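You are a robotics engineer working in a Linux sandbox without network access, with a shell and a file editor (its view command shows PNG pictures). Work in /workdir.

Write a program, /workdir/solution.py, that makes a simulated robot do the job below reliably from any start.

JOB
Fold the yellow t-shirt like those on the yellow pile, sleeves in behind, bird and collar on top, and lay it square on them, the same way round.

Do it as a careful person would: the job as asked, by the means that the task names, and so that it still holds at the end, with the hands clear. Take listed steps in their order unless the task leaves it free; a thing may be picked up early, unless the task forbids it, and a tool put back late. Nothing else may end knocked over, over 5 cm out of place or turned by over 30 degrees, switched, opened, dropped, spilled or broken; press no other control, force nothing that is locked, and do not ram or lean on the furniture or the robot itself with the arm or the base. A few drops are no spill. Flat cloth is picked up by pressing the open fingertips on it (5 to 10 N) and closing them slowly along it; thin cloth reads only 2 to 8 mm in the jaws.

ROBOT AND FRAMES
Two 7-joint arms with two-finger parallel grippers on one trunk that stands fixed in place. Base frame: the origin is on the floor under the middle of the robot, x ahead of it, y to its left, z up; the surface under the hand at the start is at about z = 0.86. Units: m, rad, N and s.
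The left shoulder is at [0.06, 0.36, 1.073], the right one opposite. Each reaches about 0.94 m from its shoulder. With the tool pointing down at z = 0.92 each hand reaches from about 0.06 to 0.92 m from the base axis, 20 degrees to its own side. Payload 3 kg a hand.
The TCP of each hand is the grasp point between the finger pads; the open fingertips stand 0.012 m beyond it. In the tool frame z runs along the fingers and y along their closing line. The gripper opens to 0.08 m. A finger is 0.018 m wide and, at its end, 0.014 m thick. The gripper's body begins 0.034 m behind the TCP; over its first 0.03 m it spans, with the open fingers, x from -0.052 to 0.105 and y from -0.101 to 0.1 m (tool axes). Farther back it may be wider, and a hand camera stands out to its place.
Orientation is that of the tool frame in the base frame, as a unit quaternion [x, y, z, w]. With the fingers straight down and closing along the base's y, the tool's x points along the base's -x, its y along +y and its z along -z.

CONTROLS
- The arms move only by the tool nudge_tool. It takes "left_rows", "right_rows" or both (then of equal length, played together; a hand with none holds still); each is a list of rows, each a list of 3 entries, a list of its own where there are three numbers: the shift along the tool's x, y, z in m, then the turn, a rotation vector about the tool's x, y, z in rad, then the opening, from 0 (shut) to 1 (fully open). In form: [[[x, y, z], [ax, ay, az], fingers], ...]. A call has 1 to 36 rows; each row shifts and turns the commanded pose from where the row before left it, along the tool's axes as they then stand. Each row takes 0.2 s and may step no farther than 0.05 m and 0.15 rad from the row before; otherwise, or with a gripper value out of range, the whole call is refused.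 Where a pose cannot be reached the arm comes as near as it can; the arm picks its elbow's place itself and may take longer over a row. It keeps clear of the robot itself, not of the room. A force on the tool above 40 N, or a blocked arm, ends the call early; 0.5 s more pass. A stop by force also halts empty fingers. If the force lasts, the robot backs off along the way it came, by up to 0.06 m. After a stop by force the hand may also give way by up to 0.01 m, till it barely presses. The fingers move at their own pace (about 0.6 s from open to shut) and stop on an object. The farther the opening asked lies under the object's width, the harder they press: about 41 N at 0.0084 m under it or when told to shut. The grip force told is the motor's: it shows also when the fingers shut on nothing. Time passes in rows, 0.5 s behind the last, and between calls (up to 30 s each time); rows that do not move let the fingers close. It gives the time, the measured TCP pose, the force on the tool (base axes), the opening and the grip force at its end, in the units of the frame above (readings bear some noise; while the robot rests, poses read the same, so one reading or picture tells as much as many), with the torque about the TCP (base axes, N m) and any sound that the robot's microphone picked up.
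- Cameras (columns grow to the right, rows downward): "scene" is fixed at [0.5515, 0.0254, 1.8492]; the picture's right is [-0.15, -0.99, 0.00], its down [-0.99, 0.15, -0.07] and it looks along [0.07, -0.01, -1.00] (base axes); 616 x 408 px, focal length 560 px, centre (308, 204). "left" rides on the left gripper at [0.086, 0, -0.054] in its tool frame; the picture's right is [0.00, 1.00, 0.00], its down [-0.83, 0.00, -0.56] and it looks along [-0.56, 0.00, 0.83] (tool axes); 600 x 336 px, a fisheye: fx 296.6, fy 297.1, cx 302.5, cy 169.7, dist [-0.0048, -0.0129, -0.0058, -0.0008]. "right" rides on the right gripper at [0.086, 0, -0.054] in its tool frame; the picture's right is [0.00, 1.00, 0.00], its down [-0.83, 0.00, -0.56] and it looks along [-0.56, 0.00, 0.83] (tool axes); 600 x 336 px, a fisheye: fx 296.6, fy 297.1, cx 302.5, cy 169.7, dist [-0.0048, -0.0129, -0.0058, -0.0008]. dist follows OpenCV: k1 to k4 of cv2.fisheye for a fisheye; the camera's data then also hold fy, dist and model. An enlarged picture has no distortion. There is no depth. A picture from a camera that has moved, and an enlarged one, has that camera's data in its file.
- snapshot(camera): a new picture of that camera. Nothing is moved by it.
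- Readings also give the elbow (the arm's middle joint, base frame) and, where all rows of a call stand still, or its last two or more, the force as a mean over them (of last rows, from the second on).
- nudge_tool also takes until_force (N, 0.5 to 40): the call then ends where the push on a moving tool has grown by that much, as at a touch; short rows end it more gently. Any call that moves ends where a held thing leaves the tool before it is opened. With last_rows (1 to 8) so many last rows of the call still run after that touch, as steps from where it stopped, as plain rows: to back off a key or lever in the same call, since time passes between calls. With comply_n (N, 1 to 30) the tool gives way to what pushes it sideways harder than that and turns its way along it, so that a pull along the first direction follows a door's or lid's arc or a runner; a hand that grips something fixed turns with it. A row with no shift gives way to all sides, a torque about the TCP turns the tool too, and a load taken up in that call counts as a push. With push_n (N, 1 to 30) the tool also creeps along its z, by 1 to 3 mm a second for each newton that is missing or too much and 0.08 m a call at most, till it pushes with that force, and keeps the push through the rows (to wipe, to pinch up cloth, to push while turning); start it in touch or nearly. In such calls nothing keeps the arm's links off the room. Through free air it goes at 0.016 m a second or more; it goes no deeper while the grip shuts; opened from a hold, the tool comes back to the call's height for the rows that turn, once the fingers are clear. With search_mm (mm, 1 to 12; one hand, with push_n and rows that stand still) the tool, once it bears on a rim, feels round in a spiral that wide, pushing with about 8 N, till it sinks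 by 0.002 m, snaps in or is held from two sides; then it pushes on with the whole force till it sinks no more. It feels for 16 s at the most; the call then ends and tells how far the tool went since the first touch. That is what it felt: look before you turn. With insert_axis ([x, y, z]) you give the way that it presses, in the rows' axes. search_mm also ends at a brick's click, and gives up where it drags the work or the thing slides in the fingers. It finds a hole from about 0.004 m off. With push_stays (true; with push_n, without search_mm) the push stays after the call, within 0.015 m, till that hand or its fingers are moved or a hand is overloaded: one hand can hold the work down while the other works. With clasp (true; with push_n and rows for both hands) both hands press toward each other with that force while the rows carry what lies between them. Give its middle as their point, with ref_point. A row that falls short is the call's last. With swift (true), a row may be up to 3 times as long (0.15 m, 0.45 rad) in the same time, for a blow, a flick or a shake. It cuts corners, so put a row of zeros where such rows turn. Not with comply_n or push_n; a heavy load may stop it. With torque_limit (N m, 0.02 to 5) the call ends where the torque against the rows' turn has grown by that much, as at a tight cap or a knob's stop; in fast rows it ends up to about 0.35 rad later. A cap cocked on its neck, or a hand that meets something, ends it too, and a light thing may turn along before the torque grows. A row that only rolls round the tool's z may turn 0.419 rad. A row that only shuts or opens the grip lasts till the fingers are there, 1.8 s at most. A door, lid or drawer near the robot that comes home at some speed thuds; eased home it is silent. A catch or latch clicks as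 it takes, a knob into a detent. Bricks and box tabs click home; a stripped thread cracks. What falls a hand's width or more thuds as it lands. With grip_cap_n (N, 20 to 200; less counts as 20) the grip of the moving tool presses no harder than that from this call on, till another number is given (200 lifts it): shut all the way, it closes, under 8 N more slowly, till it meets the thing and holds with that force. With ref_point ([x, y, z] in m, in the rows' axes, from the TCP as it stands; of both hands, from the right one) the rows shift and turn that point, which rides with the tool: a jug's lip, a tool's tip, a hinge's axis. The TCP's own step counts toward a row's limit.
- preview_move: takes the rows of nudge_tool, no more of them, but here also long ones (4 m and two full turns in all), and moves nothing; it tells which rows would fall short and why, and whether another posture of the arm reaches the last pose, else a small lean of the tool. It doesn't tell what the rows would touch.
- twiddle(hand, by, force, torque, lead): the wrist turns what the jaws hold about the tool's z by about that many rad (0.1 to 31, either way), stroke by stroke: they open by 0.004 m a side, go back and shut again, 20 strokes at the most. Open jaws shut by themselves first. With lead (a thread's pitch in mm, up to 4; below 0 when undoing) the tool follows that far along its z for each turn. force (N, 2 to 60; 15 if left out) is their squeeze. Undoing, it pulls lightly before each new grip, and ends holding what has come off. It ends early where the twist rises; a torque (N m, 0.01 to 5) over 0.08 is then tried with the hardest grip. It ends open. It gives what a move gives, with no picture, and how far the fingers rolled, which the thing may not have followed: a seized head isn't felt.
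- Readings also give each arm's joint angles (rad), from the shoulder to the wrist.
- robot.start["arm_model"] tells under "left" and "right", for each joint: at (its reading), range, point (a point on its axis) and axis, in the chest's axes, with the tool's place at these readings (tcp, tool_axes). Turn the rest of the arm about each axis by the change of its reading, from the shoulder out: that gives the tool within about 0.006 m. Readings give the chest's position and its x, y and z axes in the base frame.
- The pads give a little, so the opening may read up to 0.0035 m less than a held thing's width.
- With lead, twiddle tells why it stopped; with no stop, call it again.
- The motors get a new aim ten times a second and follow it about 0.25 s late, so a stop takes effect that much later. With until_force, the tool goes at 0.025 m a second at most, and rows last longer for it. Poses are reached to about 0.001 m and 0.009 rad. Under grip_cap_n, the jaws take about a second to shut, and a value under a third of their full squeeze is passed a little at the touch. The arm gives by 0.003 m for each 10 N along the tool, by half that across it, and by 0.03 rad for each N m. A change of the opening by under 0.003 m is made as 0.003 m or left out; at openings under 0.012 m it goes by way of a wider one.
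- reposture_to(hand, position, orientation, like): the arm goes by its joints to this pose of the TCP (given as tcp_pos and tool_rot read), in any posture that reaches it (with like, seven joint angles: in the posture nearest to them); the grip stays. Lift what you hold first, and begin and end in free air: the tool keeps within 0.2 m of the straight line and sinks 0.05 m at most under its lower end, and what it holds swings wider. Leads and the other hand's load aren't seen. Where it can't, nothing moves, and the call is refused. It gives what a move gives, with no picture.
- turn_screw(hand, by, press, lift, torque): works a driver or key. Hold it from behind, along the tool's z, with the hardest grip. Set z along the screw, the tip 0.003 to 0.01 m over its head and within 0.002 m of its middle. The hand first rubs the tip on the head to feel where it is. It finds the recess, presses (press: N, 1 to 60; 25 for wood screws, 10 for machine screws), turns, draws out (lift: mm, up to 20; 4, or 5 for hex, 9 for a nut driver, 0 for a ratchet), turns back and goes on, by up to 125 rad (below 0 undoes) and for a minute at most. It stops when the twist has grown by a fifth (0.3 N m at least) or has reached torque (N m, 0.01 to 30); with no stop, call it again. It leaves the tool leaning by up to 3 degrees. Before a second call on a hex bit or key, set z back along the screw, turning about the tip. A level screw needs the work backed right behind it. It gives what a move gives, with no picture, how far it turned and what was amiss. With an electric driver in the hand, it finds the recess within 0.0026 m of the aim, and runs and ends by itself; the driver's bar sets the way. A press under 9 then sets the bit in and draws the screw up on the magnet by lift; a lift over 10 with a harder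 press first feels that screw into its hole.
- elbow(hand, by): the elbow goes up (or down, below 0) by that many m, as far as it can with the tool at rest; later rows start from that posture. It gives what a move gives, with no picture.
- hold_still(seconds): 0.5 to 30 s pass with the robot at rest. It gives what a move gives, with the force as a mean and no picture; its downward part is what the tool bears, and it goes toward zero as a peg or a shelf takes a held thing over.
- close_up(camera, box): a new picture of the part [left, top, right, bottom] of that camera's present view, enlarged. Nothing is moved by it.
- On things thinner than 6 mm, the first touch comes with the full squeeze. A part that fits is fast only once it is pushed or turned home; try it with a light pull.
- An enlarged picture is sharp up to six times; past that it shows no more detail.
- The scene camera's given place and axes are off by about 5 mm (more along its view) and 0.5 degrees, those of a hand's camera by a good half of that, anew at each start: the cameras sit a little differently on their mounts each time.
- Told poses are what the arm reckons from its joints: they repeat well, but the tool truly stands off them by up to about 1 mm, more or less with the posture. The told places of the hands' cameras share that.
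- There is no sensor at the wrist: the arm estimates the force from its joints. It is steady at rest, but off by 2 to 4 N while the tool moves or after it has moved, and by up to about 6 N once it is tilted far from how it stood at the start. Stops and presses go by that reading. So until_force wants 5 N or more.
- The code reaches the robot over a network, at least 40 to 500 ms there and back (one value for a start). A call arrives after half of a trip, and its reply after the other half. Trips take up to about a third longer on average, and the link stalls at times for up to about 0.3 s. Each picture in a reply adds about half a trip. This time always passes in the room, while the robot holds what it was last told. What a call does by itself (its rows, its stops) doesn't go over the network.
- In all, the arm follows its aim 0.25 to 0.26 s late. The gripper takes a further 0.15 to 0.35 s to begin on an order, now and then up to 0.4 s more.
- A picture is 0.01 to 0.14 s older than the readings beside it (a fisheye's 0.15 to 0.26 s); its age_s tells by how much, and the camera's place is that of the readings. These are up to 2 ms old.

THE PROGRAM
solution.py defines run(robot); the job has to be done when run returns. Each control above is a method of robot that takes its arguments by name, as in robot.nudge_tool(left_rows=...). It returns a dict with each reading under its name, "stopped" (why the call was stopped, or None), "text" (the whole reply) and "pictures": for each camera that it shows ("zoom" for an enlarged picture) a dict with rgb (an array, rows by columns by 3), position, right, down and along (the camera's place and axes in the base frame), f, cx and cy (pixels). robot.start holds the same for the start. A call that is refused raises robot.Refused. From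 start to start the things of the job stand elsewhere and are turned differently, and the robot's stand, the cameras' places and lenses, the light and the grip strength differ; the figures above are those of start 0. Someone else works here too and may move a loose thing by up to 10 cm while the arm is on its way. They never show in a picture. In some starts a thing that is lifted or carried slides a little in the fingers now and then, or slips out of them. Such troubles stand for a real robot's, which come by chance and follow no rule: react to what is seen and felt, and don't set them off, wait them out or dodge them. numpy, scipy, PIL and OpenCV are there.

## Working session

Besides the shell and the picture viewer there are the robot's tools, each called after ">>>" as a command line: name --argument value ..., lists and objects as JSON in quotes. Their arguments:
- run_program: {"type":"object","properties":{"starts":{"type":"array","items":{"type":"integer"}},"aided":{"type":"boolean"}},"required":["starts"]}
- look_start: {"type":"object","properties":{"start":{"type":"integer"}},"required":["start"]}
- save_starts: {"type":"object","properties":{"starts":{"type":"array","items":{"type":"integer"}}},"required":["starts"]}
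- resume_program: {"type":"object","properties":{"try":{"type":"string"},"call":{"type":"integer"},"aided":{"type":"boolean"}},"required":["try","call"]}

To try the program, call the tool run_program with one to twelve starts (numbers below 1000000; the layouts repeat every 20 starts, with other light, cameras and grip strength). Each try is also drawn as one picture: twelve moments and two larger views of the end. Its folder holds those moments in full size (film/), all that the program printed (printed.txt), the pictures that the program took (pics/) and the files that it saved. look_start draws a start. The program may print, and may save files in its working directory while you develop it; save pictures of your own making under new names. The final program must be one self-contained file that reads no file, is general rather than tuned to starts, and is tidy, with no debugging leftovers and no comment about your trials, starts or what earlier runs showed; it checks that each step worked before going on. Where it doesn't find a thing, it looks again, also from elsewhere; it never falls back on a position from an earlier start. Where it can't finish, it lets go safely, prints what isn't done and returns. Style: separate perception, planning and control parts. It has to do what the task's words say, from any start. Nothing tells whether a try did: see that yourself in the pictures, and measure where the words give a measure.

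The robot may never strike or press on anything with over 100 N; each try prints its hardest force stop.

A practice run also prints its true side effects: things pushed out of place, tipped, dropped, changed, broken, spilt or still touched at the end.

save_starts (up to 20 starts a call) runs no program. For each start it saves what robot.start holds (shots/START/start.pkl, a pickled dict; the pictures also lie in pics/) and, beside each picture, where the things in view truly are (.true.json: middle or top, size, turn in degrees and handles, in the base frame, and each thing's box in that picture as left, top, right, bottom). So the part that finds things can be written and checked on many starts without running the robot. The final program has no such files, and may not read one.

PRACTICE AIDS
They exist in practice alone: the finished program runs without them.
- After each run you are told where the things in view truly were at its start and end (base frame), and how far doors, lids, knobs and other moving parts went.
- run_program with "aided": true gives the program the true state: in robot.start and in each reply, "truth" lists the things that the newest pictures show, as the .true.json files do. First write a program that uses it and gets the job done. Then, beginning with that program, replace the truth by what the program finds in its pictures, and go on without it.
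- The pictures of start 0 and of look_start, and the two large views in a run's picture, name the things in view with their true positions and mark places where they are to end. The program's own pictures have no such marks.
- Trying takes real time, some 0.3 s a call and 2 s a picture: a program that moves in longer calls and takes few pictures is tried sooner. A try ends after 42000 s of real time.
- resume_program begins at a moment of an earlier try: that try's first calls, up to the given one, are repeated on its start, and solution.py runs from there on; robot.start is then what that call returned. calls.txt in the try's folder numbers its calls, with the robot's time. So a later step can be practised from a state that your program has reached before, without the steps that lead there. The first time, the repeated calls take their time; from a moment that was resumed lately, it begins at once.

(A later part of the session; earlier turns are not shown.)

View /tmp/m029.png

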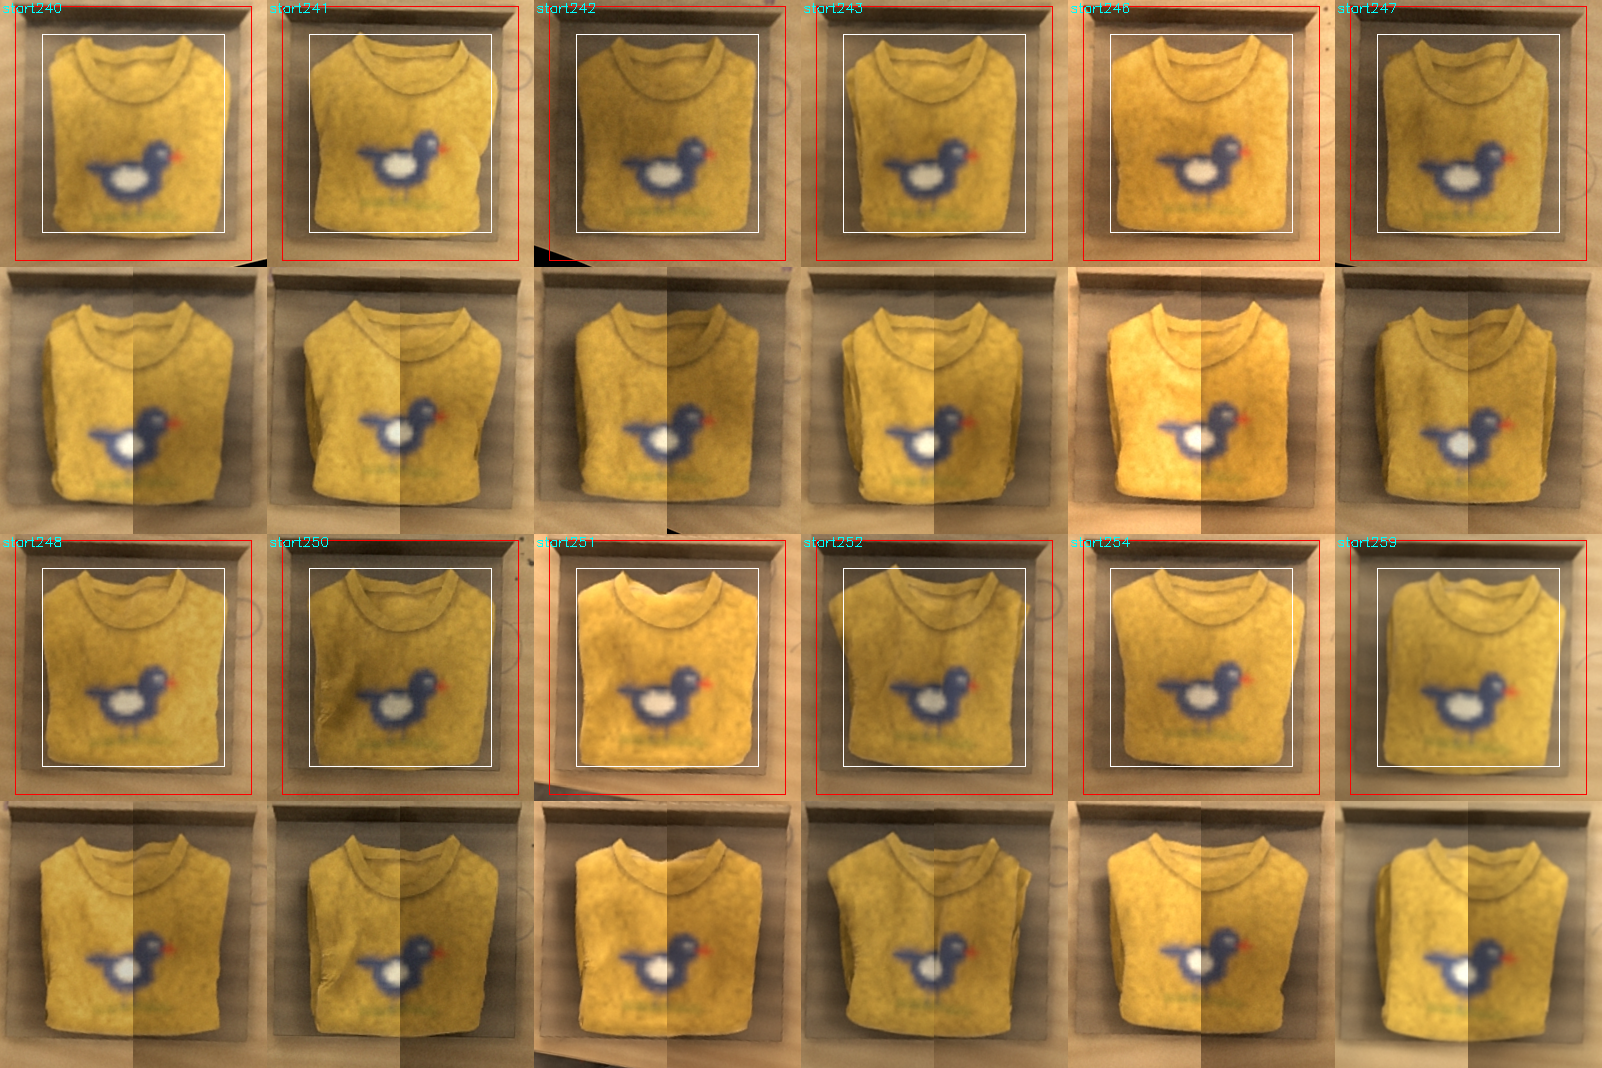

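```bash
cd /workdir && cmp solution.py dev/main.py && echo same && wc -l solution.py && ls && ls dev && cat solution.py | head -400
```

```text
same
965 solution.py
dev
pics
runs
shots
solution.py
start0
build.sh
cachelooks.py
col.py
collar.py
crop.py
e1.py
e2.py
e3.py
ends.py
endtab.py
expo.py
fake.py
final.py
fittest.py
fittest2.py
gain.py
hang.py
hangpics.py
hangtab.py
lib0.py
lib1.py
lookout.py
looks.pkl
looks.py
main.py
main_relay.py
main_try.py
main_v1.py
main_v2.py
main_v3.py
main_v4.py
main_v5.py
main_v6.py
main_v7.py
main_v8.py
mkresume.py
mont.py
needpitch.py
px.py
replay.py
resume.py
seenin.py
seg122.py
seqtest.py
square.py
starts.py
state.py
strips.py
summ.py
t1.py
t2.py
t3.py
t4.py
t5.py
trace.py
twoviews.py
variants.py
wrap.py
wrap_v1.py
"""Fold the flat yellow t-shirt like those on the pile and lay it square on them.

The shirt stays face up. Each of its three folds is made the same way: both hands pinch the
line of the crease, lift it, and drape the cloth so that the part beyond the crease ends up
underneath. The two sides are folded on the table, and the lower half on the pile itself.
"""
from dataclasses import astuple, dataclass, replace

import cv2
import numpy as np
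from scipy import ndimage, optimize
from scipy.spatial import cKDTree
from scipy.spatial.transform import Rotation

HANDS = ("left", "right")
UP = np.array([0.0, 0.0, 1.0])


class Trouble(Exception):
    """A step did not work."""


def unit(angle):
    return np.array([np.cos(angle), np.sin(angle)])


def heading(vector):
    return float(np.arctan2(vector[1], vector[0]))


def wrap(angle):
    return (angle + np.pi) % (2 * np.pi) - np.pi


def distance(a, b):
    return float(np.linalg.norm(np.subtract(a, b)))


@dataclass(frozen=True)
class Frame:
    """A frame on the table: s runs along `angle`, t to the left of it."""
    origin: np.ndarray
    angle: float

    @property
    def axes(self):
        return np.array([unit(self.angle), unit(self.angle + np.pi / 2)])

    def world(self, st):
        return self.origin + np.asarray(st) @ self.axes

    def local(self, xy):
        return (np.asarray(xy) - self.origin) @ self.axes.T

    def moved(self, s, t, turn=0.0):
        return Frame(self.world([s, t]), self.angle + turn)


# ---------------------------------------------------------------- perception

CELL = 0.001
MAP_X = np.arange(0.28, 1.0, CELL)
MAP_Y = np.arange(-0.75, 0.75, CELL)
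CAMERA_AXES = ("right", "down", "along")
MOUNT_SPREAD = np.array([0.003, 0.003, 0.006, 0.005, 0.005, 0.005, 0.01])   # shift, turn, lens scale


def project(picture, points):
    """Fisheye columns and rows of base-frame points; far outside the picture where out of view."""
    ray = np.asarray(points, float) - picture["position"]
    x, y, z = (ray @ np.asarray(picture[axis]) for axis in CAMERA_AXES)
    radius = np.hypot(x, y) + 1e-9
    angle = np.arctan2(radius, z)
    spread = angle * np.polyval([*picture["dist"][::-1], 1.0], angle ** 2)
    spread = np.where(angle < 1.0, spread, 10.0) / radius
    return picture["cx"] + picture["f"] * spread * x, picture["cy"] + picture["fy"] * spread * y


def corrected(picture, error):
    """The picture with its camera's data put right by a mount error."""
    axes = np.array([picture[axis] for axis in CAMERA_AXES])
    turned = Rotation.from_rotvec(error[3:6]).as_matrix().T @ axes
    return {**picture, **dict(zip(CAMERA_AXES, turned)), "position": picture["position"] + error[:3] @ axes,
            "f": picture["f"] * (1 + error[6]), "fy": picture["fy"] * (1 + error[6])}


def calibrate(sightings, height_spread):
    """A camera's mount error from (view, map place) sightings of one mark.

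    Also gives the mark's position and the worst miss in pixels.
    """
    marks = [np.append(place, view.z) for view, place in sightings]

    def misses(p):
        return np.concatenate([np.subtract(project(corrected(view.picture, p[:7] * MOUNT_SPREAD), p[7:]),
                                           project(view.picture, mark))
                               for (view, _), mark in zip(sightings, marks)])

    best = optimize.least_squares(lambda p: np.r_[misses(p) / 0.4, p[:7], (p[9] - marks[0][2]) / height_spread],
                                  np.r_[np.zeros(7), marks[0]]).x
    return best[:7] * MOUNT_SPREAD, best[7:], np.abs(misses(best)).max()


def clear_pixels(picture, jaws_open):
    """The pixels of a hand camera's picture that its own fingers leave free."""
    clear = np.ones(picture["rgb"].shape[:2], np.uint8)
    inner = 88 if jaws_open else 0
    finger = np.array([[inner, 58], [175, 58], [250, 175], [inner, 175]])
    for side in (1, -1):
        cv2.fillPoly(clear, [np.int32(finger * [side, 1] + [picture["cx"], picture["cy"]])], 0)
    return clear


@dataclass
class Blob:
    """A connected region on the table, as seen from above."""
    outline: np.ndarray
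    centre: np.ndarray
    area: float
    whole: bool
    bird: "Blob | None" = None


class TopView:
    """A picture redrawn as a map of the level plane at height z, sorted into cloth and print."""

    def __init__(self, picture, z, jaws_open=True):
        self.picture, self.z = picture, z
        x, y = np.meshgrid(MAP_X, MAP_Y, indexing="ij")
        u, v = (c.astype(np.float32) for c in project(picture, np.stack([x, y, np.full_like(x, z)], -1)))
        self.seen = cv2.remap(clear_pixels(picture, jaws_open), u, v, cv2.INTER_NEAREST) > 0
        smooth = cv2.GaussianBlur(picture["rgb"].astype(np.float32), (0, 0), 0.8) + 1.0
        red, green, blue = np.moveaxis(cv2.remap(smooth, u, v, cv2.INTER_LINEAR, borderValue=(1, 1, 1)), -1, 0)
        burnt = green > 250         # overexposure makes cloth and wood alike look paler
        warm = self.seen & (green > 0.6 * red) & ((green < 0.99 * red) | burnt) & (green > 25)
        paleness = blue / green
        wood = warm & ~burnt & (paleness > 0.55) & (paleness < 0.85)
        bare = np.median(paleness[wood]) if wood.any() else 0.7
        self.cloth = self.solid(warm & (paleness < bare - np.where(burnt, 0.06, 0.14)), 7)
        self.ink = self.solid(self.cloth & (paleness > bare + 0.03), 3)
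        self.bluish = blue > 0.75 * red
        camera = picture["position"]
        self.steep = self.seen & (np.hypot(x - camera[0], y - camera[1]) < 1.3 * (camera[2] - z))

    @staticmethod
    def solid(mask, size):
        disc = cv2.getStructuringElement(cv2.MORPH_ELLIPSE, (size, size))
        closed = cv2.morphologyEx(mask.astype(np.uint8), cv2.MORPH_CLOSE, disc)
        return cv2.morphologyEx(ndimage.binary_fill_holes(closed).astype(np.uint8), cv2.MORPH_OPEN, disc) > 0

    def blobs(self, mask, least_area):
        corner = np.array([MAP_X[0], MAP_Y[0]])
        hidden = ~ndimage.binary_erosion(self.seen, iterations=3)
        count, labels, stats, centres = cv2.connectedComponentsWithStats(mask.astype(np.uint8))
        for label in range(1, count):
            area = stats[label, cv2.CC_STAT_AREA] * CELL ** 2
            if area >= least_area:
                cells = labels == label
                contours = cv2.findContours(cells.astype(np.uint8), cv2.RETR_EXTERNAL, cv2.CHAIN_APPROX_NONE)[0]
                outline = corner + CELL * max(contours, key=len)[:, 0, ::-1]
                yield cells, Blob(outline, corner + CELL * centres[label][::-1], area, not (cells & hidden).any())

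    def birds(self, within=True):
        """The printed birds, the largest first."""
        found = [blob for cells, blob in self.blobs(self.ink & within, 4e-4) if self.bluish[cells].mean() > 0.3]
        return sorted(found, key=lambda blob: -blob.area)

    def patches(self):
        """The pieces of yellow cloth, each with its bird if that shows."""
        return [replace(blob, bird=next(iter(self.birds(cells)), None))
                for cells, blob in self.blobs(self.cloth, 0.008)]

    def mismatch(self, outline):
        """The share of the near view on both sides of an outline that is not as the outline has it."""
        inside = np.zeros(self.seen.shape, np.uint8)
        cv2.fillPoly(inside, [np.int32((outline - [MAP_X[0], MAP_Y[0]]) / CELL)[:, ::-1]], 1)
        depth = CELL * sum(cv2.distanceTransform(part, cv2.DIST_L2, 3) for part in (inside, 1 - inside))
        band = self.steep & (depth > 0.007) & (depth < 0.03)
        return float((self.cloth != inside)[band].mean()) if band.any() else 1.0


def polish(cost, start, steps):
    """The least of a cost near `start`, searched with first steps of these sizes."""
    simplex = start + np.vstack([np.zeros(len(steps)), np.diag(steps)])
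    return optimize.minimize(cost, start, method="Nelder-Mead", options={"initial_simplex": simplex, "xatol": 2e-4})


def fit_frame(parts, pivot, pivot_at):
    """The frame that lays model points on the outlines paired with them; points with no match are ignored.

    The search starts from all headings that put the model point `pivot` at the place `pivot_at`.
    """
    trees = [(points, cKDTree(outline)) for points, outline in parts]

    def posed(p):
        return Frame(pivot_at + p[:2], p[2]).moved(*-pivot)

    def cost(p):
        frame = posed(p)
        gaps = np.concatenate([tree.query(frame.world(points))[0] for points, tree in trees])
        return np.minimum(np.hypot(gaps, 0.002), 0.01).sum()

    start = min((np.array([0, 0, angle]) for angle in np.radians(np.arange(-180, 180, 3))), key=cost)
    return posed(polish(cost, start, [0.004, 0.004, 0.03]).x)


def fit_edge(along, across):
    """Robust straight line across = slope * along + offset."""
    start = [0.0, np.median(across)]
    return optimize.least_squares(lambda p: p[0] * along + p[1] - across, start, loss="soft_l1", f_scale=0.002).x


@dataclass
class Pattern:
    """The spread-out shirt in its own frame: s from the hem to the collar, t from its middle."""
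    outline: np.ndarray
    bird: np.ndarray
    bird_centre: np.ndarray
    bird_area: float

    @classmethod
    def measure(cls, patch):
        """The pattern of a patch; None unless that is as symmetric as a spread-out shirt."""
        points, tree = patch.outline[::4], cKDTree(patch.outline)

        def lopsidedness(p):
            frame = Frame(patch.centre, p[0]).moved(0, p[1])
            return tree.query(frame.world(frame.local(points) * [1, -1]))[0].mean()

        angles = heading(patch.bird.centre - patch.centre) + np.radians(np.arange(-40, 41))
        best = min(angles, key=lambda angle: lopsidedness([angle, 0]))
        fit = polish(lopsidedness, np.array([best, 0]), [0.01, 0.002])
        if fit.fun > 0.004:
            return None
        frame = Frame(patch.centre, fit.x[0]).moved(0, fit.x[1])
        s, t = frame.local(patch.outline).T
        frame = frame.moved(np.median(s[(s < 0) & (np.abs(t) < 0.08)]), 0)
        bird = patch.bird
        return cls(frame.local(patch.outline), frame.local(bird.outline), frame.local(bird.centre), bird.area)

    @property
    def sleeve_reach(self):
        return np.abs(self.outline[:, 1]).max()

    def shoulder(self, t):
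        """How far from the hem the top edge is at t."""
        return self.outline[np.abs(self.outline[:, 1] - t) < 0.003, 0].max()


@dataclass
class Shirt:
    """The shirt as it lies now."""
    pattern: Pattern
    frame: Frame
    outline: np.ndarray

    @classmethod
    def locate(cls, pattern, shape, patch):
        """The shirt, last seen in this shape, in a patch; None unless its front lies flat from hem to collar."""
        if patch.bird is None or patch.bird.area < 0.7 * pattern.bird_area:
            return None
        frame = fit_frame([(shape[::6], patch.outline), (pattern.bird[::3], patch.bird.outline)],
                          pattern.bird_centre, patch.bird.centre)
        ends = pattern.outline[np.abs(pattern.outline[:, 1]) < 0.045]
        gaps = cKDTree(patch.outline).query(frame.world(ends))[0]
        return cls(pattern, frame, patch.outline) if np.percentile(gaps, 90) < 0.03 else None

    @property
    def shape(self):
        return self.frame.local(self.outline)

    def edge(self, side, s):
        """How far from the middle the cloth reaches on one side (1 left, -1 right) at s."""
        along, across = self.shape.T
        return (side * across[np.abs(along - s) < 0.004]).max(initial=0.0)


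@dataclass
class Slab:
    """A roughly rectangular patch: a frame in its middle with s toward the collar, and its size."""
    frame: Frame
    length: float
    width: float

    @classmethod
    def measure(cls, outline, angle):
        """The rectangle of an outline whose s axis is near `angle`."""
        centre, _, turn = cv2.minAreaRect(np.float32(outline))
        frame = Frame(np.array(centre), angle + wrap(4 * (np.radians(turn) - angle)) / 4)
        for _ in range(2):
            s, t = frame.local(outline).T
            middle = (s > 0.7 * s.min()) & (s < 0.7 * s.max())
            left, right = (fit_edge(s[middle & (side * t > 0)], t[middle & (side * t > 0)]) for side in (1, -1))
            frame = frame.moved(0, (left[1] + right[1]) / 2, (left[0] + right[0]) / 2)
        width = left[1] - right[1]
        s, t = frame.local(outline).T
        low = np.median(s[(s < 0) & (np.abs(t) < 0.35 * width)])
        high = np.percentile(s[(s > 0) & (np.abs(t) < 0.45 * width)], 90)
        return cls(frame.moved((low + high) / 2, 0), high - low, width)

    @property
    def corners(self):
        return self.frame.world(np.array([[1, 1], [1, -1], [-1, -1], [-1, 1]]) * [self.length / 2, self.width / 2])


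@dataclass
class Pile(Slab):
    """The pile: its rectangle, the height of its top, and its bird in its frame."""
    top: float
    bird: np.ndarray
    bird_centre: np.ndarray
    bird_area: float

    @classmethod
    def seen_in(cls, view, near):
        """The pile nearest to a place in a view of its top; None unless it shows whole with its bird."""
        edges = [patch for patch in TopView(view.picture, view.z - 0.012).patches() if patch.whole and patch.bird]
        birds = view.birds()
        if not edges or not birds:
            return None
        patch = min(edges, key=lambda patch: distance(patch.centre, near))
        bird = min(birds, key=lambda bird: distance(bird.centre, patch.centre))
        slab = Slab.measure(patch.outline, heading(patch.centre - bird.centre))
        frame = slab.frame
        return cls(frame, slab.length, slab.width, view.z,
                   frame.local(bird.outline), frame.local(bird.centre), bird.area)

    def placed_by(self, view):
        """The pile where a view's nearest whole bird says it is; None if no such bird shows."""
        expected = self.frame.world(self.bird_centre)
        birds = [bird for bird in view.birds()
                 if bird.whole and 0.6 < bird.area / self.bird_area < 1.6 and distance(bird.centre, expected) < 0.16]
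        if not birds:
            return None
        bird = min(birds, key=lambda bird: distance(bird.centre, expected))
        return replace(self, frame=fit_frame([(self.bird[::2], bird.outline)], self.bird_centre, bird.centre))

    def shift_to(self, other):
        return np.linalg.norm(other.corners - self.corners, axis=1).max()


def faults(packet, rims, pile):
    """What is not neat about the folded shirt on the pile, from its patch and its outlines seen over each side."""
    def overhangs(slab, outline):
        s, t = slab.frame.local(outline).T
        return np.array([s.max(), -s.min(), t.max(), -t.min()]) - np.repeat([slab.length, slab.width], 2) / 2

    own = Slab.measure(packet.outline, pile.frame.angle)
    over_pile = overhangs(pile, packet.outline)
    bird = packet.bird
    checks = {
        "its edges are off the pile's": np.abs(over_pile).max() > 0.025,
        "its size is not the pile's": np.abs(over_pile[::2] + over_pile[1::2]).max() > 0.025,
        "something sticks out": overhangs(own, packet.outline).max() > 0.015,
        "something hangs over the pile's side": any(overhangs(pile, rim)[2:].max() > 0.025 for rim in rims),
        "its bird is creased or out of place": bird is None or bird.area < 0.85 * pile.bird_area
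        or distance(pile.frame.local(bird.centre), pile.bird_centre) > 0.025,
    }
    return [fault for fault, found in checks.items() if found]


# ------------------------------------------------------------------ planning

TIP = 0.012                 # fingertips beyond the TCP
REACH = 0.708               # from a shoulder to its wrist's centre
CAMERA_IN_TOOL = np.array([0.086, 0.0, -0.054])
SHOULDER = {"left": np.array([0.06, 0.36, 1.073]), "right": np.array([0.06, -0.36, 1.073])}
END_INSET = 0.02                # of a side crease's pinches from the hem and the shoulder
EDGE_INSET = 0.015              # of the waist's pinches from the folded edges
SLANT, AIM_OFF = 0.0015, 0.025  # of the waist's pinches and of the last swing, against the collar's drift to the left
HEM_IN, TOP_IN = 0.003, 0.011   # of a side crease from the pile's edge; it rolls outward while the shirt hangs
SLACK, TOE_IN = 0.024, 0.2      # of the hands while the halved strip hangs, which keeps its side flaps shut
PITCH = 0.4                     # lays a pinched crease over toward the outside
WORK_LINE = {1: ([0.688, -0.085], -0.87),       # middle and heading of the first crease, by its side, such
             -1: ([0.668, -0.165], -2.09)}      # that both arms reach all the creases that follow


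def tool_down(yaw):
    """Fingers straight down; at yaw 0 the camera is on the robot's side of the hand."""
    return Rotation.from_euler("z", yaw) * Rotation.from_quat([0, 1, 0, 0])


def tilted(rotation, toward, angle):
    """The tool with its wrist leaning by `angle` toward the heading `toward`."""
    return Rotation.from_rotvec(angle * np.append(unit(toward + np.pi / 2), 0)) * rotation


def stretch(hand, position, rotation):
    """Least distance from the shoulder to the wrist's centre at this pose."""
    axis = rotation.apply(UP)
    to_shoulder = SHOULDER[hand] - (position - 0.207 * axis)
    axial = to_shoulder @ axis
    return np.hypot(axial, np.linalg.norm(to_shoulder - axial * axis) - 0.088)


def eased(hand, position, rotation):
    """The tool leaning toward its shoulder as little as the arm's reach needs."""
    toward = heading(SHOULDER[hand] - position)
    for angle in np.arange(0, 0.8, 0.01):
        leaning = tilted(rotation, toward, angle)
```

```bash
cd /workdir && sed -n 400,965p solution.py
```

```text
        leaning = tilted(rotation, toward, angle)
        if stretch(hand, position, leaning) < REACH:
            break
    return leaning


def look_pose(hand, target, height, yaw=0.0, tilt=0.16):
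    """The pose whose camera faces a point from `height` above it; with more tilt it looks more steeply down."""
    rotation = tilted(tool_down(yaw), yaw, tilt)
    camera = target + height * np.append(-np.tan(0.5 - tilt) * unit(yaw), 1.0)
    position = camera - rotation.apply(CAMERA_IN_TOOL)
    return position, eased(hand, position, rotation)


def survey_poses(hand, mark):
    """Poses that show a mark from several sides and slants, and in several parts of the picture."""
    inward = -1 if hand == "left" else 1
    looks = ((0.14, 0.3, 0.0, 0.16), (-0.14, 0.3, 0.0, 0.16), (0.0, 0.26, 0.0, 0.42),
             (0.0, 0.22, 1.4, -0.25), (0.0, 0.26, 2.6, 0.16))
    return [look_pose(hand, mark + [0, aside, 0], height, inward * yaw, tilt) for aside, height, yaw, tilt in looks]


@dataclass(frozen=True)
class Hold:
    """Both hands on one crease. The jaws close across it and the cameras are on the outside."""
    centre: np.ndarray
    angle: float            # heading from the left hand to the right
    span: float
    z: float                # of the fingertips
    lean: float = 0.0       # wrists apart
    pitch: float = 0.0      # wrists toward the right of the crease's heading

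    @classmethod
    def between(cls, left, right, z, lean=0.0):
        return cls((left + right) / 2, heading(right - left), distance(left, right), z, lean)

    def wanted(self, hand):
        """A hand's TCP, as if its fingers pointed down, and its rotation."""
        outward = self.angle + (np.pi if hand == "left" else 0)
        rotation = tilted(tool_down(outward - np.pi), outward, self.lean)
        return (np.append(self.centre + self.span / 2 * unit(outward), self.z + TIP),
                tilted(rotation, self.angle - np.pi / 2, self.pitch))

    def pose(self, hand):
        position, rotation = self.wanted(hand)
        rotation = eased(hand, position, rotation)
        return position - TIP * (UP + rotation.apply(UP)), rotation

    def evened(self):
        """Both wrists pitched alike as far as the reach needs, since one that leans alone skews the cloth."""
        for pitch in np.arange(self.pitch, 1.0, 0.02):
            hold = self.at(0.02 * (np.sin(pitch) - np.sin(self.pitch)), pitch=pitch)
            if all(stretch(hand, *hold.wanted(hand)) < REACH for hand in HANDS):
                break
        return hold

    def at(self, across=0.0, **changes):
        """The hold moved toward the right of the crease's heading."""
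        return replace(self, centre=self.centre + across * unit(self.angle - np.pi / 2), **changes)

    def hover(self):
        return replace(self, z=self.z + 0.05)

    def aloof(self):
        """High above the hold, with the hands apart and more nearly abreast, where the arms have room."""
        return replace(self, z=self.z + 0.14, span=max(self.span, 0.28), pitch=0.0,
                       angle=self.angle - 0.25 * wrap(self.angle + np.pi / 2))

    def blend(self, other, share):
        return Hold(*((1 - share) * own + share * others for own, others in zip(astuple(self), astuple(other))))


@dataclass
class Fold:
    """The holds of one fold: where to pinch, the way up, and the way down."""
    pinch: Hold
    lift: list
    drape: list


def half_width(pile):
    return (pile.width - HEM_IN - TOP_IN) / 2


def crease_ends(shirt, side, pile):
    """The hem and shoulder pinches (s, t) of one side's crease."""
    hem, top = side * (pile.width / 2 - HEM_IN), side * (pile.width / 2 - TOP_IN)
    return np.array([[END_INSET, hem], [shirt.pattern.shoulder(top) - END_INSET, top]])


def open_sides(shirt, pile):
    """The sides that still reach beyond their creases; none once the strip is about as narrow as the pile."""
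    stations, creases = np.linspace(*crease_ends(shirt, 1, pile), 30).T
    edges = {side: np.array([shirt.edge(side, s) for s in stations]) for side in (1, -1)}
    if (edges[1] + edges[-1]).max() < pile.width + 0.016:
        return []
    return [side for side, edge in edges.items() if (edge > creases + 0.022).any()]


def leading_side(shirt):
    """The side to fold first: with the hands uncrossed on its crease, it lies to their left."""
    return 1 if np.cos(shirt.frame.angle + np.pi / 3) > 0 else -1


def side_pinch(shirt, side, pile, table):
    return Hold.between(*shirt.frame.world(crease_ends(shirt, side, pile)[::leading_side(shirt)]), table + 0.003)


def tuck(end, outward, table):
    """The last holds of a side fold, shallow so that the short flap at the hem is swept under."""
    return [end.at(-outward * behind, z=table + height, pitch=outward * PITCH)
            for behind, height in ((0.065, 0.048), (0.03, 0.024), (0.0, 0.016))]


def turning_fold(shirt, pile, table, opening):
    """Lift the shirt clear by its leading crease, turn it aslant for both arms, and drape it over the flap."""
    side = leading_side(shirt)
    start = side_pinch(shirt, side, pile, table)
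    centre, angle = WORK_LINE[side]
    clear_of_pile = np.clip(pile.corners[:, 1].min() - 0.135, -0.06, 0.0)
    end = replace(start, centre=np.add(centre, [0, clear_of_pile]), angle=angle)
    hang = half_width(pile) + shirt.pattern.sleeve_reach - opening / 2
    top = end.at(hang + 0.06, z=table + hang + 0.03)
    lift = [start.blend(top, 0.12).at(z=table + 0.15), start.blend(top, 0.35).at(z=table + hang + 0.015), top]
    return Fold(start, lift, [end.at(hang + 0.03, z=table + hang), *tuck(end, -1, table)])


def standing_fold(shirt, side, pile, table, opening):
    """Raise one crease toward the other till its sleeve hangs free, then drape it back over the flap."""
    start = side_pinch(shirt, side, pile, table)
    outward = -side * leading_side(shirt)
    high = table + shirt.pattern.sleeve_reach - half_width(pile) - opening / 2 + 0.02
    lift = [start.at(outward * (short - 2 * half_width(pile)), z=high) for short in (0.053, 0.038)]
    return Fold(start, lift, tuck(start, outward, table))


def waist_pinch(shirt, pile, table):
    """The hold across the strip, a pile's length from the collar, and the length of the part below it."""
    strip = Slab.measure(shirt.outline, shirt.frame.angle)
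    s = min(strip.length / 2 - pile.length - 0.002, -0.004)
    square = replace(shirt, frame=strip.frame)
    left, right = (strip.frame.world([s - side * SLANT, side * (square.edge(side, s) - EDGE_INSET)])
                   for side in (1, -1))
    lean = max(0.13, 8.6 * (0.121 - distance(left, right)))       # keeps the grippers' bodies apart
    return Hold.between(left, right, table + 0.008, lean), strip.length / 2 + s


def stacking_fold(start, lower_length, pile, opening):
    """Carry the halved strip to a lookout before the pile and on past it, and swing it down taut onto the pile."""
    hang = lower_length + 0.012 - opening / 2
    reach = hang + 0.035
    end = replace(start, centre=pile.frame.world([opening / 2 - 0.003 - pile.length / 2, 0]),
                  angle=start.angle + wrap(pile.frame.angle - AIM_OFF - np.pi / 2 - start.angle))

    def swung(swing):
        spread = np.clip(4 * swing / np.pi - 1, 0, 1)
        return end.at(-reach * (1 - np.sin(swing)), z=pile.top + 0.022 + (hang - 0.035) * np.cos(swing),
                      span=start.span - SLACK * (1 - spread), lean=start.lean + TOE_IN * (1 - 0.4 * spread),
                      pitch=min(PITCH, 0.8 * swing))

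    over = swung(0.0).at(z=pile.top + hang + 0.025)
    lookout = over.at(0.3, z=over.z + 0.04)
    lift = [start.blend(lookout, 0.05).at(z=start.z + hang + 0.04), start.blend(lookout, 0.2).at(z=lookout.z), lookout]
    return Fold(start, lift, [hold.evened() for hold in (over, *map(swung, np.linspace(0, np.pi / 2, 7)))])


def second_lookout(lookout):
    """From the hold before the pile, one past it, which shows what the hanging shirt hid."""
    return lookout.at(-0.28, z=lookout.z - 0.03)


def pat_holds(pile):
    """Where the fingertips press the folded shirt flat, from its fold toward its shoulders."""
    middle = Hold(pile.frame.origin, pile.frame.angle - np.pi / 2, span=0.115, z=pile.top + 0.028, lean=0.26)
    return [middle.at(share * pile.length) for share in (0.29, 0.06, -0.17)]


# ------------------------------------------------------------------- control

JAW = 0.08                                      # full opening
SIDE_OPENING, WAIST_OPENING = 0.035, 0.052      # of the jaws before a pinch
PAT_OPENING = 0.04
PINCH_N, PAT_N = 8, 12
EMPTY, TWO_LAYERS, FOUR_LAYERS = 0.001, 0.002, 0.004            # what the shut jaws read
POSTURE = {"left": [0.5, 0.6, 0.0, 1.7, 0.0, 1.0, -0.8],        # the right elbow stays out to its side,
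           "right": [-0.5, 1.15, 1.3, 1.4, -1.1, 1.3, -1.2]}    # which leaves room for the left hand
FIRST_LOOK = {"left": [0.6, 0.3], "right": [0.62, -0.18]}       # each hand searches its half of the table from here
PILE_LOOKS = ((0.34, 0.0, 0.16), (0.28, 0.0, 0.42),             # height, yaw and tilt of the left camera
              (0.21, 0.0, 0.42), (0.26, -2.6, 0.16), (0.24, 0.0, 0.16))
TABLE_Z = 0.86


class Arms:
    """Moves the hands along base-frame poses."""

    def __init__(self, robot):
        self.robot, self.reading = robot, robot.start
        self.opening = JAW

    def pose(self, hand):
        return np.array(self.reading[f"{hand}_tcp_pos"]), Rotation.from_quat(self.reading[f"{hand}_tool_rot"])

    def least_width(self):
        return min(self.reading[f"{hand}_gripper_width"] for hand in HANDS)

    def call(self, control, **arguments):
        """Whether a call ran to its end; one that did not may be taken up again from the new readings.

        Cloth that settles in the jaws can read as a drop, so that stop counts only if the jaws are empty.
        """
        try:
            self.reading = control(**arguments)
        except self.robot.Refused:
            self.reading = self.robot.hold_still(seconds=0.5)
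            return False
        stop = self.reading["stopped"]
        if stop and not ("left the tool" in stop and self.least_width() > EMPTY):
            raise Trouble(stop)
        return not stop

    def travel(self, hand, pose):
        """Through free air to a pose: into the arm's working posture if there is a way, else straight."""
        if not self.call(self.robot.reposture_to, hand=hand, position=pose[0].tolist(),
                         orientation=pose[1].as_quat().tolist(), like=POSTURE[hand]):
            self.straight({hand: pose}, 0.035)

    def rows(self, hand, track):
        position, rotation = self.pose(hand)
        rows = []
        for next_position, next_rotation in track:
            rows.append([rotation.inv().apply(next_position - position).tolist(),
                         (rotation.inv() * next_rotation).as_rotvec().tolist(), self.opening / JAW])
            position, rotation = next_position, next_rotation
        return rows

    def play(self, tracks):
        """One row for each pose of the hands' tracks."""
        lead = next(iter(tracks))
        done = breaks = 0
        while done < len(tracks[lead]):
            part = {hand: track[done:done + 36] for hand, track in tracks.items()}
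            rows = {f"{hand}_rows": self.rows(hand, track) for hand, track in part.items()}
            if self.call(self.robot.nudge_tool, **rows):
                done += 36
            elif breaks < 4:
                breaks += 1
                done += np.argmin([distance(self.pose(lead)[0], position) for position, _ in part[lead]])
            else:
                raise Trouble("a move could not be made")
        for hand, track in tracks.items():
            if distance(self.pose(hand)[0], track[-1][0]) > 0.012:
                raise Trouble(f"the {hand} hand fell short")

    @staticmethod
    def sampled(poses_at, step):
        """The hands' tracks along poses_at(0..1), in steps no longer than given."""
        count = 1
        while True:
            poses = [poses_at(share) for share in np.linspace(0, 1, count + 1)]
            worst = max(max(distance(a[hand][0], b[hand][0]) / step, (a[hand][1].inv() * b[hand][1]).magnitude() / 0.11)
                        for a, b in zip(poses, poses[1:]) for hand in a)
            if worst <= 1:
                return {hand: [pose[hand] for pose in poses[1:]] for hand in poses[0]}
            count = int(np.ceil(count * worst))

    def straight(self, targets, step):
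        def between(hand, share):
            start, end = self.pose(hand), targets[hand]
            turn = (start[1].inv() * end[1]).as_rotvec()
            return start[0] + share * (end[0] - start[0]), start[1] * Rotation.from_rotvec(share * turn)

        self.play(self.sampled(lambda share: {hand: between(hand, share) for hand in targets}, step))

    def shift(self, shifts):
        """Hands straight by so much, without turning."""
        self.straight({hand: (self.pose(hand)[0] + shifts[hand], self.pose(hand)[1]) for hand in shifts}, 0.03)

    def reach(self, hold, step):
        """Both hands straight to a hold."""
        self.straight({hand: hold.pose(hand) for hand in HANDS}, step)

    def follow(self, holds, step):
        """Both hands from the first hold, where they are, through the others."""
        legs = [self.sampled(lambda share: {hand: start.blend(end, share).pose(hand) for hand in HANDS}, step)
                for start, end in zip(holds, holds[1:])]
        self.play({hand: [pose for leg in legs for pose in leg[hand]] for hand in HANDS})

    def set_jaws(self, opening, count=1, **options):
        """Both jaws to an opening, in `count` rows that stand still."""
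        self.opening = float(opening)
        rows = [[[0, 0, 0], [0, 0, 0], self.opening / JAW]] * count
        if not any(self.call(self.robot.nudge_tool, left_rows=rows, right_rows=rows, **options) for _ in range(4)):
            raise Trouble("the jaws could not be worked")

    def press(self, force):
        """Both hands down till they bear on what is under them."""
        for _ in range(4):
            self.set_jaws(self.opening, 9, push_n=force)
            if all(self.reading[f"{hand}_wrist_force"][2] > 0.65 * force for hand in HANDS):
                return
        raise Trouble("the fingertips found nothing to press on")

    def slide(self, opening, force):
        """Press the fingertips on the cloth and slide them to an opening: closing gathers it, opening spreads it."""
        self.press(force)
        for step in np.linspace(self.opening, opening, 6)[1:]:
            self.set_jaws(step, push_n=force)


class Folder:
    """The job, step by step."""

    def __init__(self, robot):
        self.robot, self.arms = robot, Arms(robot)
        self.mounts = {hand: np.zeros(7) for hand in HANDS}
        self.table = TABLE_Z
        self.pattern = self.shape = self.pile = None
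        self.shirt_at = np.array(FIRST_LOOK["right"])

    # Looking

    def view(self, hand, z):
        picture = self.robot.snapshot(camera=hand)["pictures"][hand]
        return TopView(corrected(picture, self.mounts[hand]), z, self.arms.opening == JAW)

    def search(self, hand, near, z, height, fits, name):
        """The nearest whole patch that fits, looking from one place after another."""
        places = [near + offset for offset in ([0, 0], [0, 0], [0, 0.15], [0, -0.15], [-0.1, 0], [0.1, 0])]
        for index, place in enumerate(places):
            self.arms.travel(hand, look_pose(hand, np.append(place, z), height))
            patches = sorted(filter(fits, self.view(hand, z).patches()), key=lambda patch: distance(patch.centre, near))
            if patches and patches[0].whole:
                return patches[0]
            if patches and index == 0:
                places[1] = patches[0].centre
        raise Trouble(f"{name} is not to be seen")

    def find_shirt_patch(self):
        patch = self.search("right", self.shirt_at, self.table + 0.005, 0.48,
                            lambda patch: patch.area > 0.04, "the shirt")
        self.shirt_at = patch.centre
        return patch

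    def find_pile_patch(self, near, z):
        return self.search("left", near, z, 0.34, lambda patch: patch.bird and patch.area < 0.05, "the pile")

    def survey_mark(self, hand, find, z, height_spread):
        """Calibrate a hand's camera on the bird that `find` gives, and return that bird's position."""
        for _ in range(3):
            mark, sightings = np.append(find(), z), []
            for pose in survey_poses(hand, mark):
                self.arms.travel(hand, pose)
                view = self.view(hand, z)
                near = [bird.centre for bird in view.birds() if distance(bird.centre, mark[:2]) < 0.04]
                sightings += [(view, place) for place in near[:1]]
            if len(sightings) >= 3:
                error, mark, miss = calibrate(sightings, height_spread)
                if miss < 2.0:
                    self.mounts[hand] = error
                    break
        return mark

    def measure_pile(self, near, top):
        """Measure the pile from one place after another, till two views of it agree."""
        centre, found = self.find_pile_patch(near, top).centre, []
        for height, yaw, tilt in PILE_LOOKS:
            self.arms.travel("left", look_pose("left", np.append(centre, top), height, yaw, tilt))
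            pile = Pile.seen_in(self.view("left", top), centre)
            if pile and any(pile.shift_to(other) < 0.008 for other in found):
                self.pile = pile
                return
            if pile:
                centre = pile.frame.origin
                found.append(pile)
        raise Trouble("the pile could not be measured")

    def survey(self):
        """Calibrate both hands' cameras, and measure the pile and the spread-out shirt."""
        def pile_mark():
            return self.find_pile_patch(np.array(FIRST_LOOK["left"]), self.table + 0.04).bird.centre

        def shirt_mark():
            patch = self.find_shirt_patch()
            return (patch.bird or patch).centre

        self.arms.set_jaws(JAW)
        mark = self.survey_mark("left", pile_mark, self.table + 0.04, 0.03)
        self.measure_pile(mark[:2], mark[2])
        self.survey_mark("right", shirt_mark, self.table + 0.005, 0.003)
        for _ in range(3):
            patch = self.find_shirt_patch()
            self.pattern = patch.bird and Pattern.measure(patch)
            if self.pattern:
                self.shape = self.pattern.outline
                return
        raise Trouble("the shirt does not lie spread out and face up")

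    def stand_back(self):
        """The hands open and up to their lookouts, the one farther from its own first."""
        poses = {"left": look_pose("left", np.append(self.pile.frame.origin, self.pile.top), 0.34),
                 "right": look_pose("right", np.append(self.shirt_at, self.table + 0.005), 0.48)}
        for hand in sorted(HANDS, key=lambda hand: -distance(self.arms.pose(hand)[0][:2], poses[hand][0][:2])):
            self.arms.travel(hand, poses[hand])
        self.arms.set_jaws(JAW)

    def look(self):
        """The shirt as it lies now; the pile is measured anew if it has been moved."""
        self.stand_back()
        seen = self.pile.placed_by(self.view("left", self.pile.top))
        if seen is None or self.pile.shift_to(seen) > 0.012:
            self.measure_pile(self.pile.frame.origin, self.pile.top)
        for _ in range(2):
            shirt = Shirt.locate(self.pattern, self.shape, self.find_shirt_patch())
            if shirt:
                self.shape = shirt.shape
                return shirt
        raise Trouble("the shirt's front no longer lies flat")

    def glimpse_pile(self):
        """The pile as each of the hands' cameras finds it while the shirt hangs between them."""
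        found = [self.pile.placed_by(self.view(hand, self.pile.top)) for hand in HANDS]
        return [pile for pile in found if pile]

    def packet_from(self, aside):
        """The patch of the pile with the shirt on it, from straight above a place beside its middle."""
        z, frame = self.pile.top + 0.02, self.pile.frame
        self.arms.travel("left", look_pose("left", np.append(frame.world([0, aside]), z), 0.28, tilt=0.42))
        patches = self.view("left", z).patches()
        if not patches:
            raise Trouble("the folded shirt is not to be seen")
        return min(patches, key=lambda patch: distance(patch.centre, frame.origin))

    # Handling

    def pinch(self, hold, opening, least, shirt):
        """Pinch up the cloth at a hold and give the opening this took: a thin pinch is spread out and made wider."""
        arms = self.arms
        for hand in reversed(HANDS):
            arms.travel(hand, hold.aloof().pose(hand))
        arms.opening = opening
        arms.follow([hold.aloof(), hold.at(z=hold.z + 0.08), hold.hover()], 0.035)
        if max(self.view(hand, hold.z).mismatch(shirt.outline) for hand in HANDS) > 0.2:
            raise Trouble("the shirt has been moved")
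        for wider in (0.0, 0.008):
            arms.follow([hold.hover(), hold.at(z=hold.z + 0.008)], 0.02)
            if wider:
                arms.slide(opening + wider, PINCH_N)
            arms.slide(0.0, PINCH_N)
            arms.reach(hold.hover(), 0.015)
            if arms.least_width() >= least:
                break
        if arms.least_width() < EMPTY:
            raise Trouble("the fingers do not get the cloth")
        return opening + wider

    def drape(self, holds, opening):
        """From the first hold, where the hands are, down to the last; let go, and draw the fingers off the crease."""
        arms, end = self.arms, holds[-1]
        if arms.least_width() < EMPTY:
            raise Trouble("the cloth has slipped out")
        arms.follow(holds[:-2], 0.024)
        arms.follow(holds[-3:], 0.016)
        arms.set_jaws(opening)
        off = end.at(0.022 * np.sign(end.pitch), z=end.z + 0.025)
        above = off.at(z=off.z + 0.02)
        arms.follow([end, off, above], 0.015)
        arms.follow([above, above.aloof()], 0.03)

    def let_go(self):
        """Set down whatever the hands hold, open them and lift them clear."""
        arms = self.arms
        if arms.opening == 0:
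            drops = {}
            for hand in HANDS:
                position = arms.pose(hand)[0]
                floor = self.pile.top + 0.02 if distance(position[:2], self.pile.frame.origin) < 0.2 else self.table
                drops[hand] = min(0.0, floor + 0.028 - position[2]) * UP
            try:
                arms.shift(drops)
            finally:
                arms.set_jaws(SIDE_OPENING)
        arms.shift({hand: max(0.0, self.table + 0.17 - arms.pose(hand)[0][2]) * UP for hand in HANDS})

    # The steps

    def fold_side(self, shirt, sides):
        if len(sides) == 2:
            fold, step = turning_fold(shirt, self.pile, self.table, SIDE_OPENING), 0.035
        else:
            fold, step = standing_fold(shirt, sides[0], self.pile, self.table, SIDE_OPENING), 0.02
        opening = self.pinch(fold.pinch, SIDE_OPENING, TWO_LAYERS, shirt)
        self.arms.follow([fold.pinch.hover(), *fold.lift], step)
        self.drape([fold.lift[-1], *fold.drape], opening)

    def stack(self, shirt):
        """Halve the strip onto the pile, wherever that stands when the hands get there."""
        arms = self.arms
        start, lower_length = waist_pinch(shirt, self.pile, self.table)
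        opening = self.pinch(start, WAIST_OPENING, FOUR_LAYERS, shirt)
        fold = stacking_fold(start, lower_length, self.pile, opening)
        arms.follow([start.hover(), fold.lift[0]], 0.025)
        arms.follow(fold.lift, 0.025)
        here = fold.lift[-1]
        for _ in range(2):
            seen = self.glimpse_pile()
            if not seen:
                here = second_lookout(here)
                arms.follow([fold.lift[-1], here], 0.02)
                seen = self.glimpse_pile()
            if not seen or min(map(self.pile.shift_to, seen)) < 0.015:
                break
            self.pile = seen[0]
            fold = stacking_fold(start, lower_length, self.pile, opening)
            arms.follow([here, fold.lift[-1]], 0.02)
            here = fold.lift[-1]
        arms.follow([here, fold.drape[0]], 0.024)
        self.drape(fold.drape, opening)

    def fold_and_stack(self):
        """Look, make whichever fold is due, and look again, till the shirt is on the pile."""
        for _ in range(8):
            shirt = self.look()
            sides = open_sides(shirt, self.pile)
            try:
                if not sides:
                    return self.stack(shirt)
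                self.fold_side(shirt, sides)
            except Trouble as trouble:
                print("Trying again:", trouble)
                self.let_go()
        raise Trouble("the folds did not come right")

    def pat_flat(self):
        arms = self.arms
        arms.opening = PAT_OPENING
        for hold in pat_holds(self.pile):
            above = hold.at(z=hold.z + 0.028)
            arms.reach(above, 0.025)
            arms.reach(hold, 0.025)
            arms.press(PAT_N)
            arms.reach(above, 0.02)
        arms.follow([above, above.aloof()], 0.03)

    def inspect(self):
        self.stand_back()
        rims = [self.packet_from(side * self.pile.width / 2).outline for side in (-1, 1)]
        found = faults(self.packet_from(0.0), rims, self.pile)
        if found:
            raise Trouble("the shirt lies on the pile, but " + " and ".join(found))


def run(robot):
    folder = Folder(robot)
    steps = {"finding the shirt and the pile": folder.survey, "folding the shirt onto the pile": folder.fold_and_stack,
             "patting it flat": folder.pat_flat, "making sure that it lies neatly": folder.inspect}
    for index, step in enumerate(steps.values()):
        try:
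            step()
        except Exception as trouble:        # whatever went wrong, the hands must still be drawn clear
            print(f"Not done: {', '.join(list(steps)[index:])} ({trouble}).")
            try:
                folder.let_go()
            except Trouble as more:
                print("The hands could not be drawn clear:", more)
            return
    print("Done: the shirt lies folded on the pile.")
```

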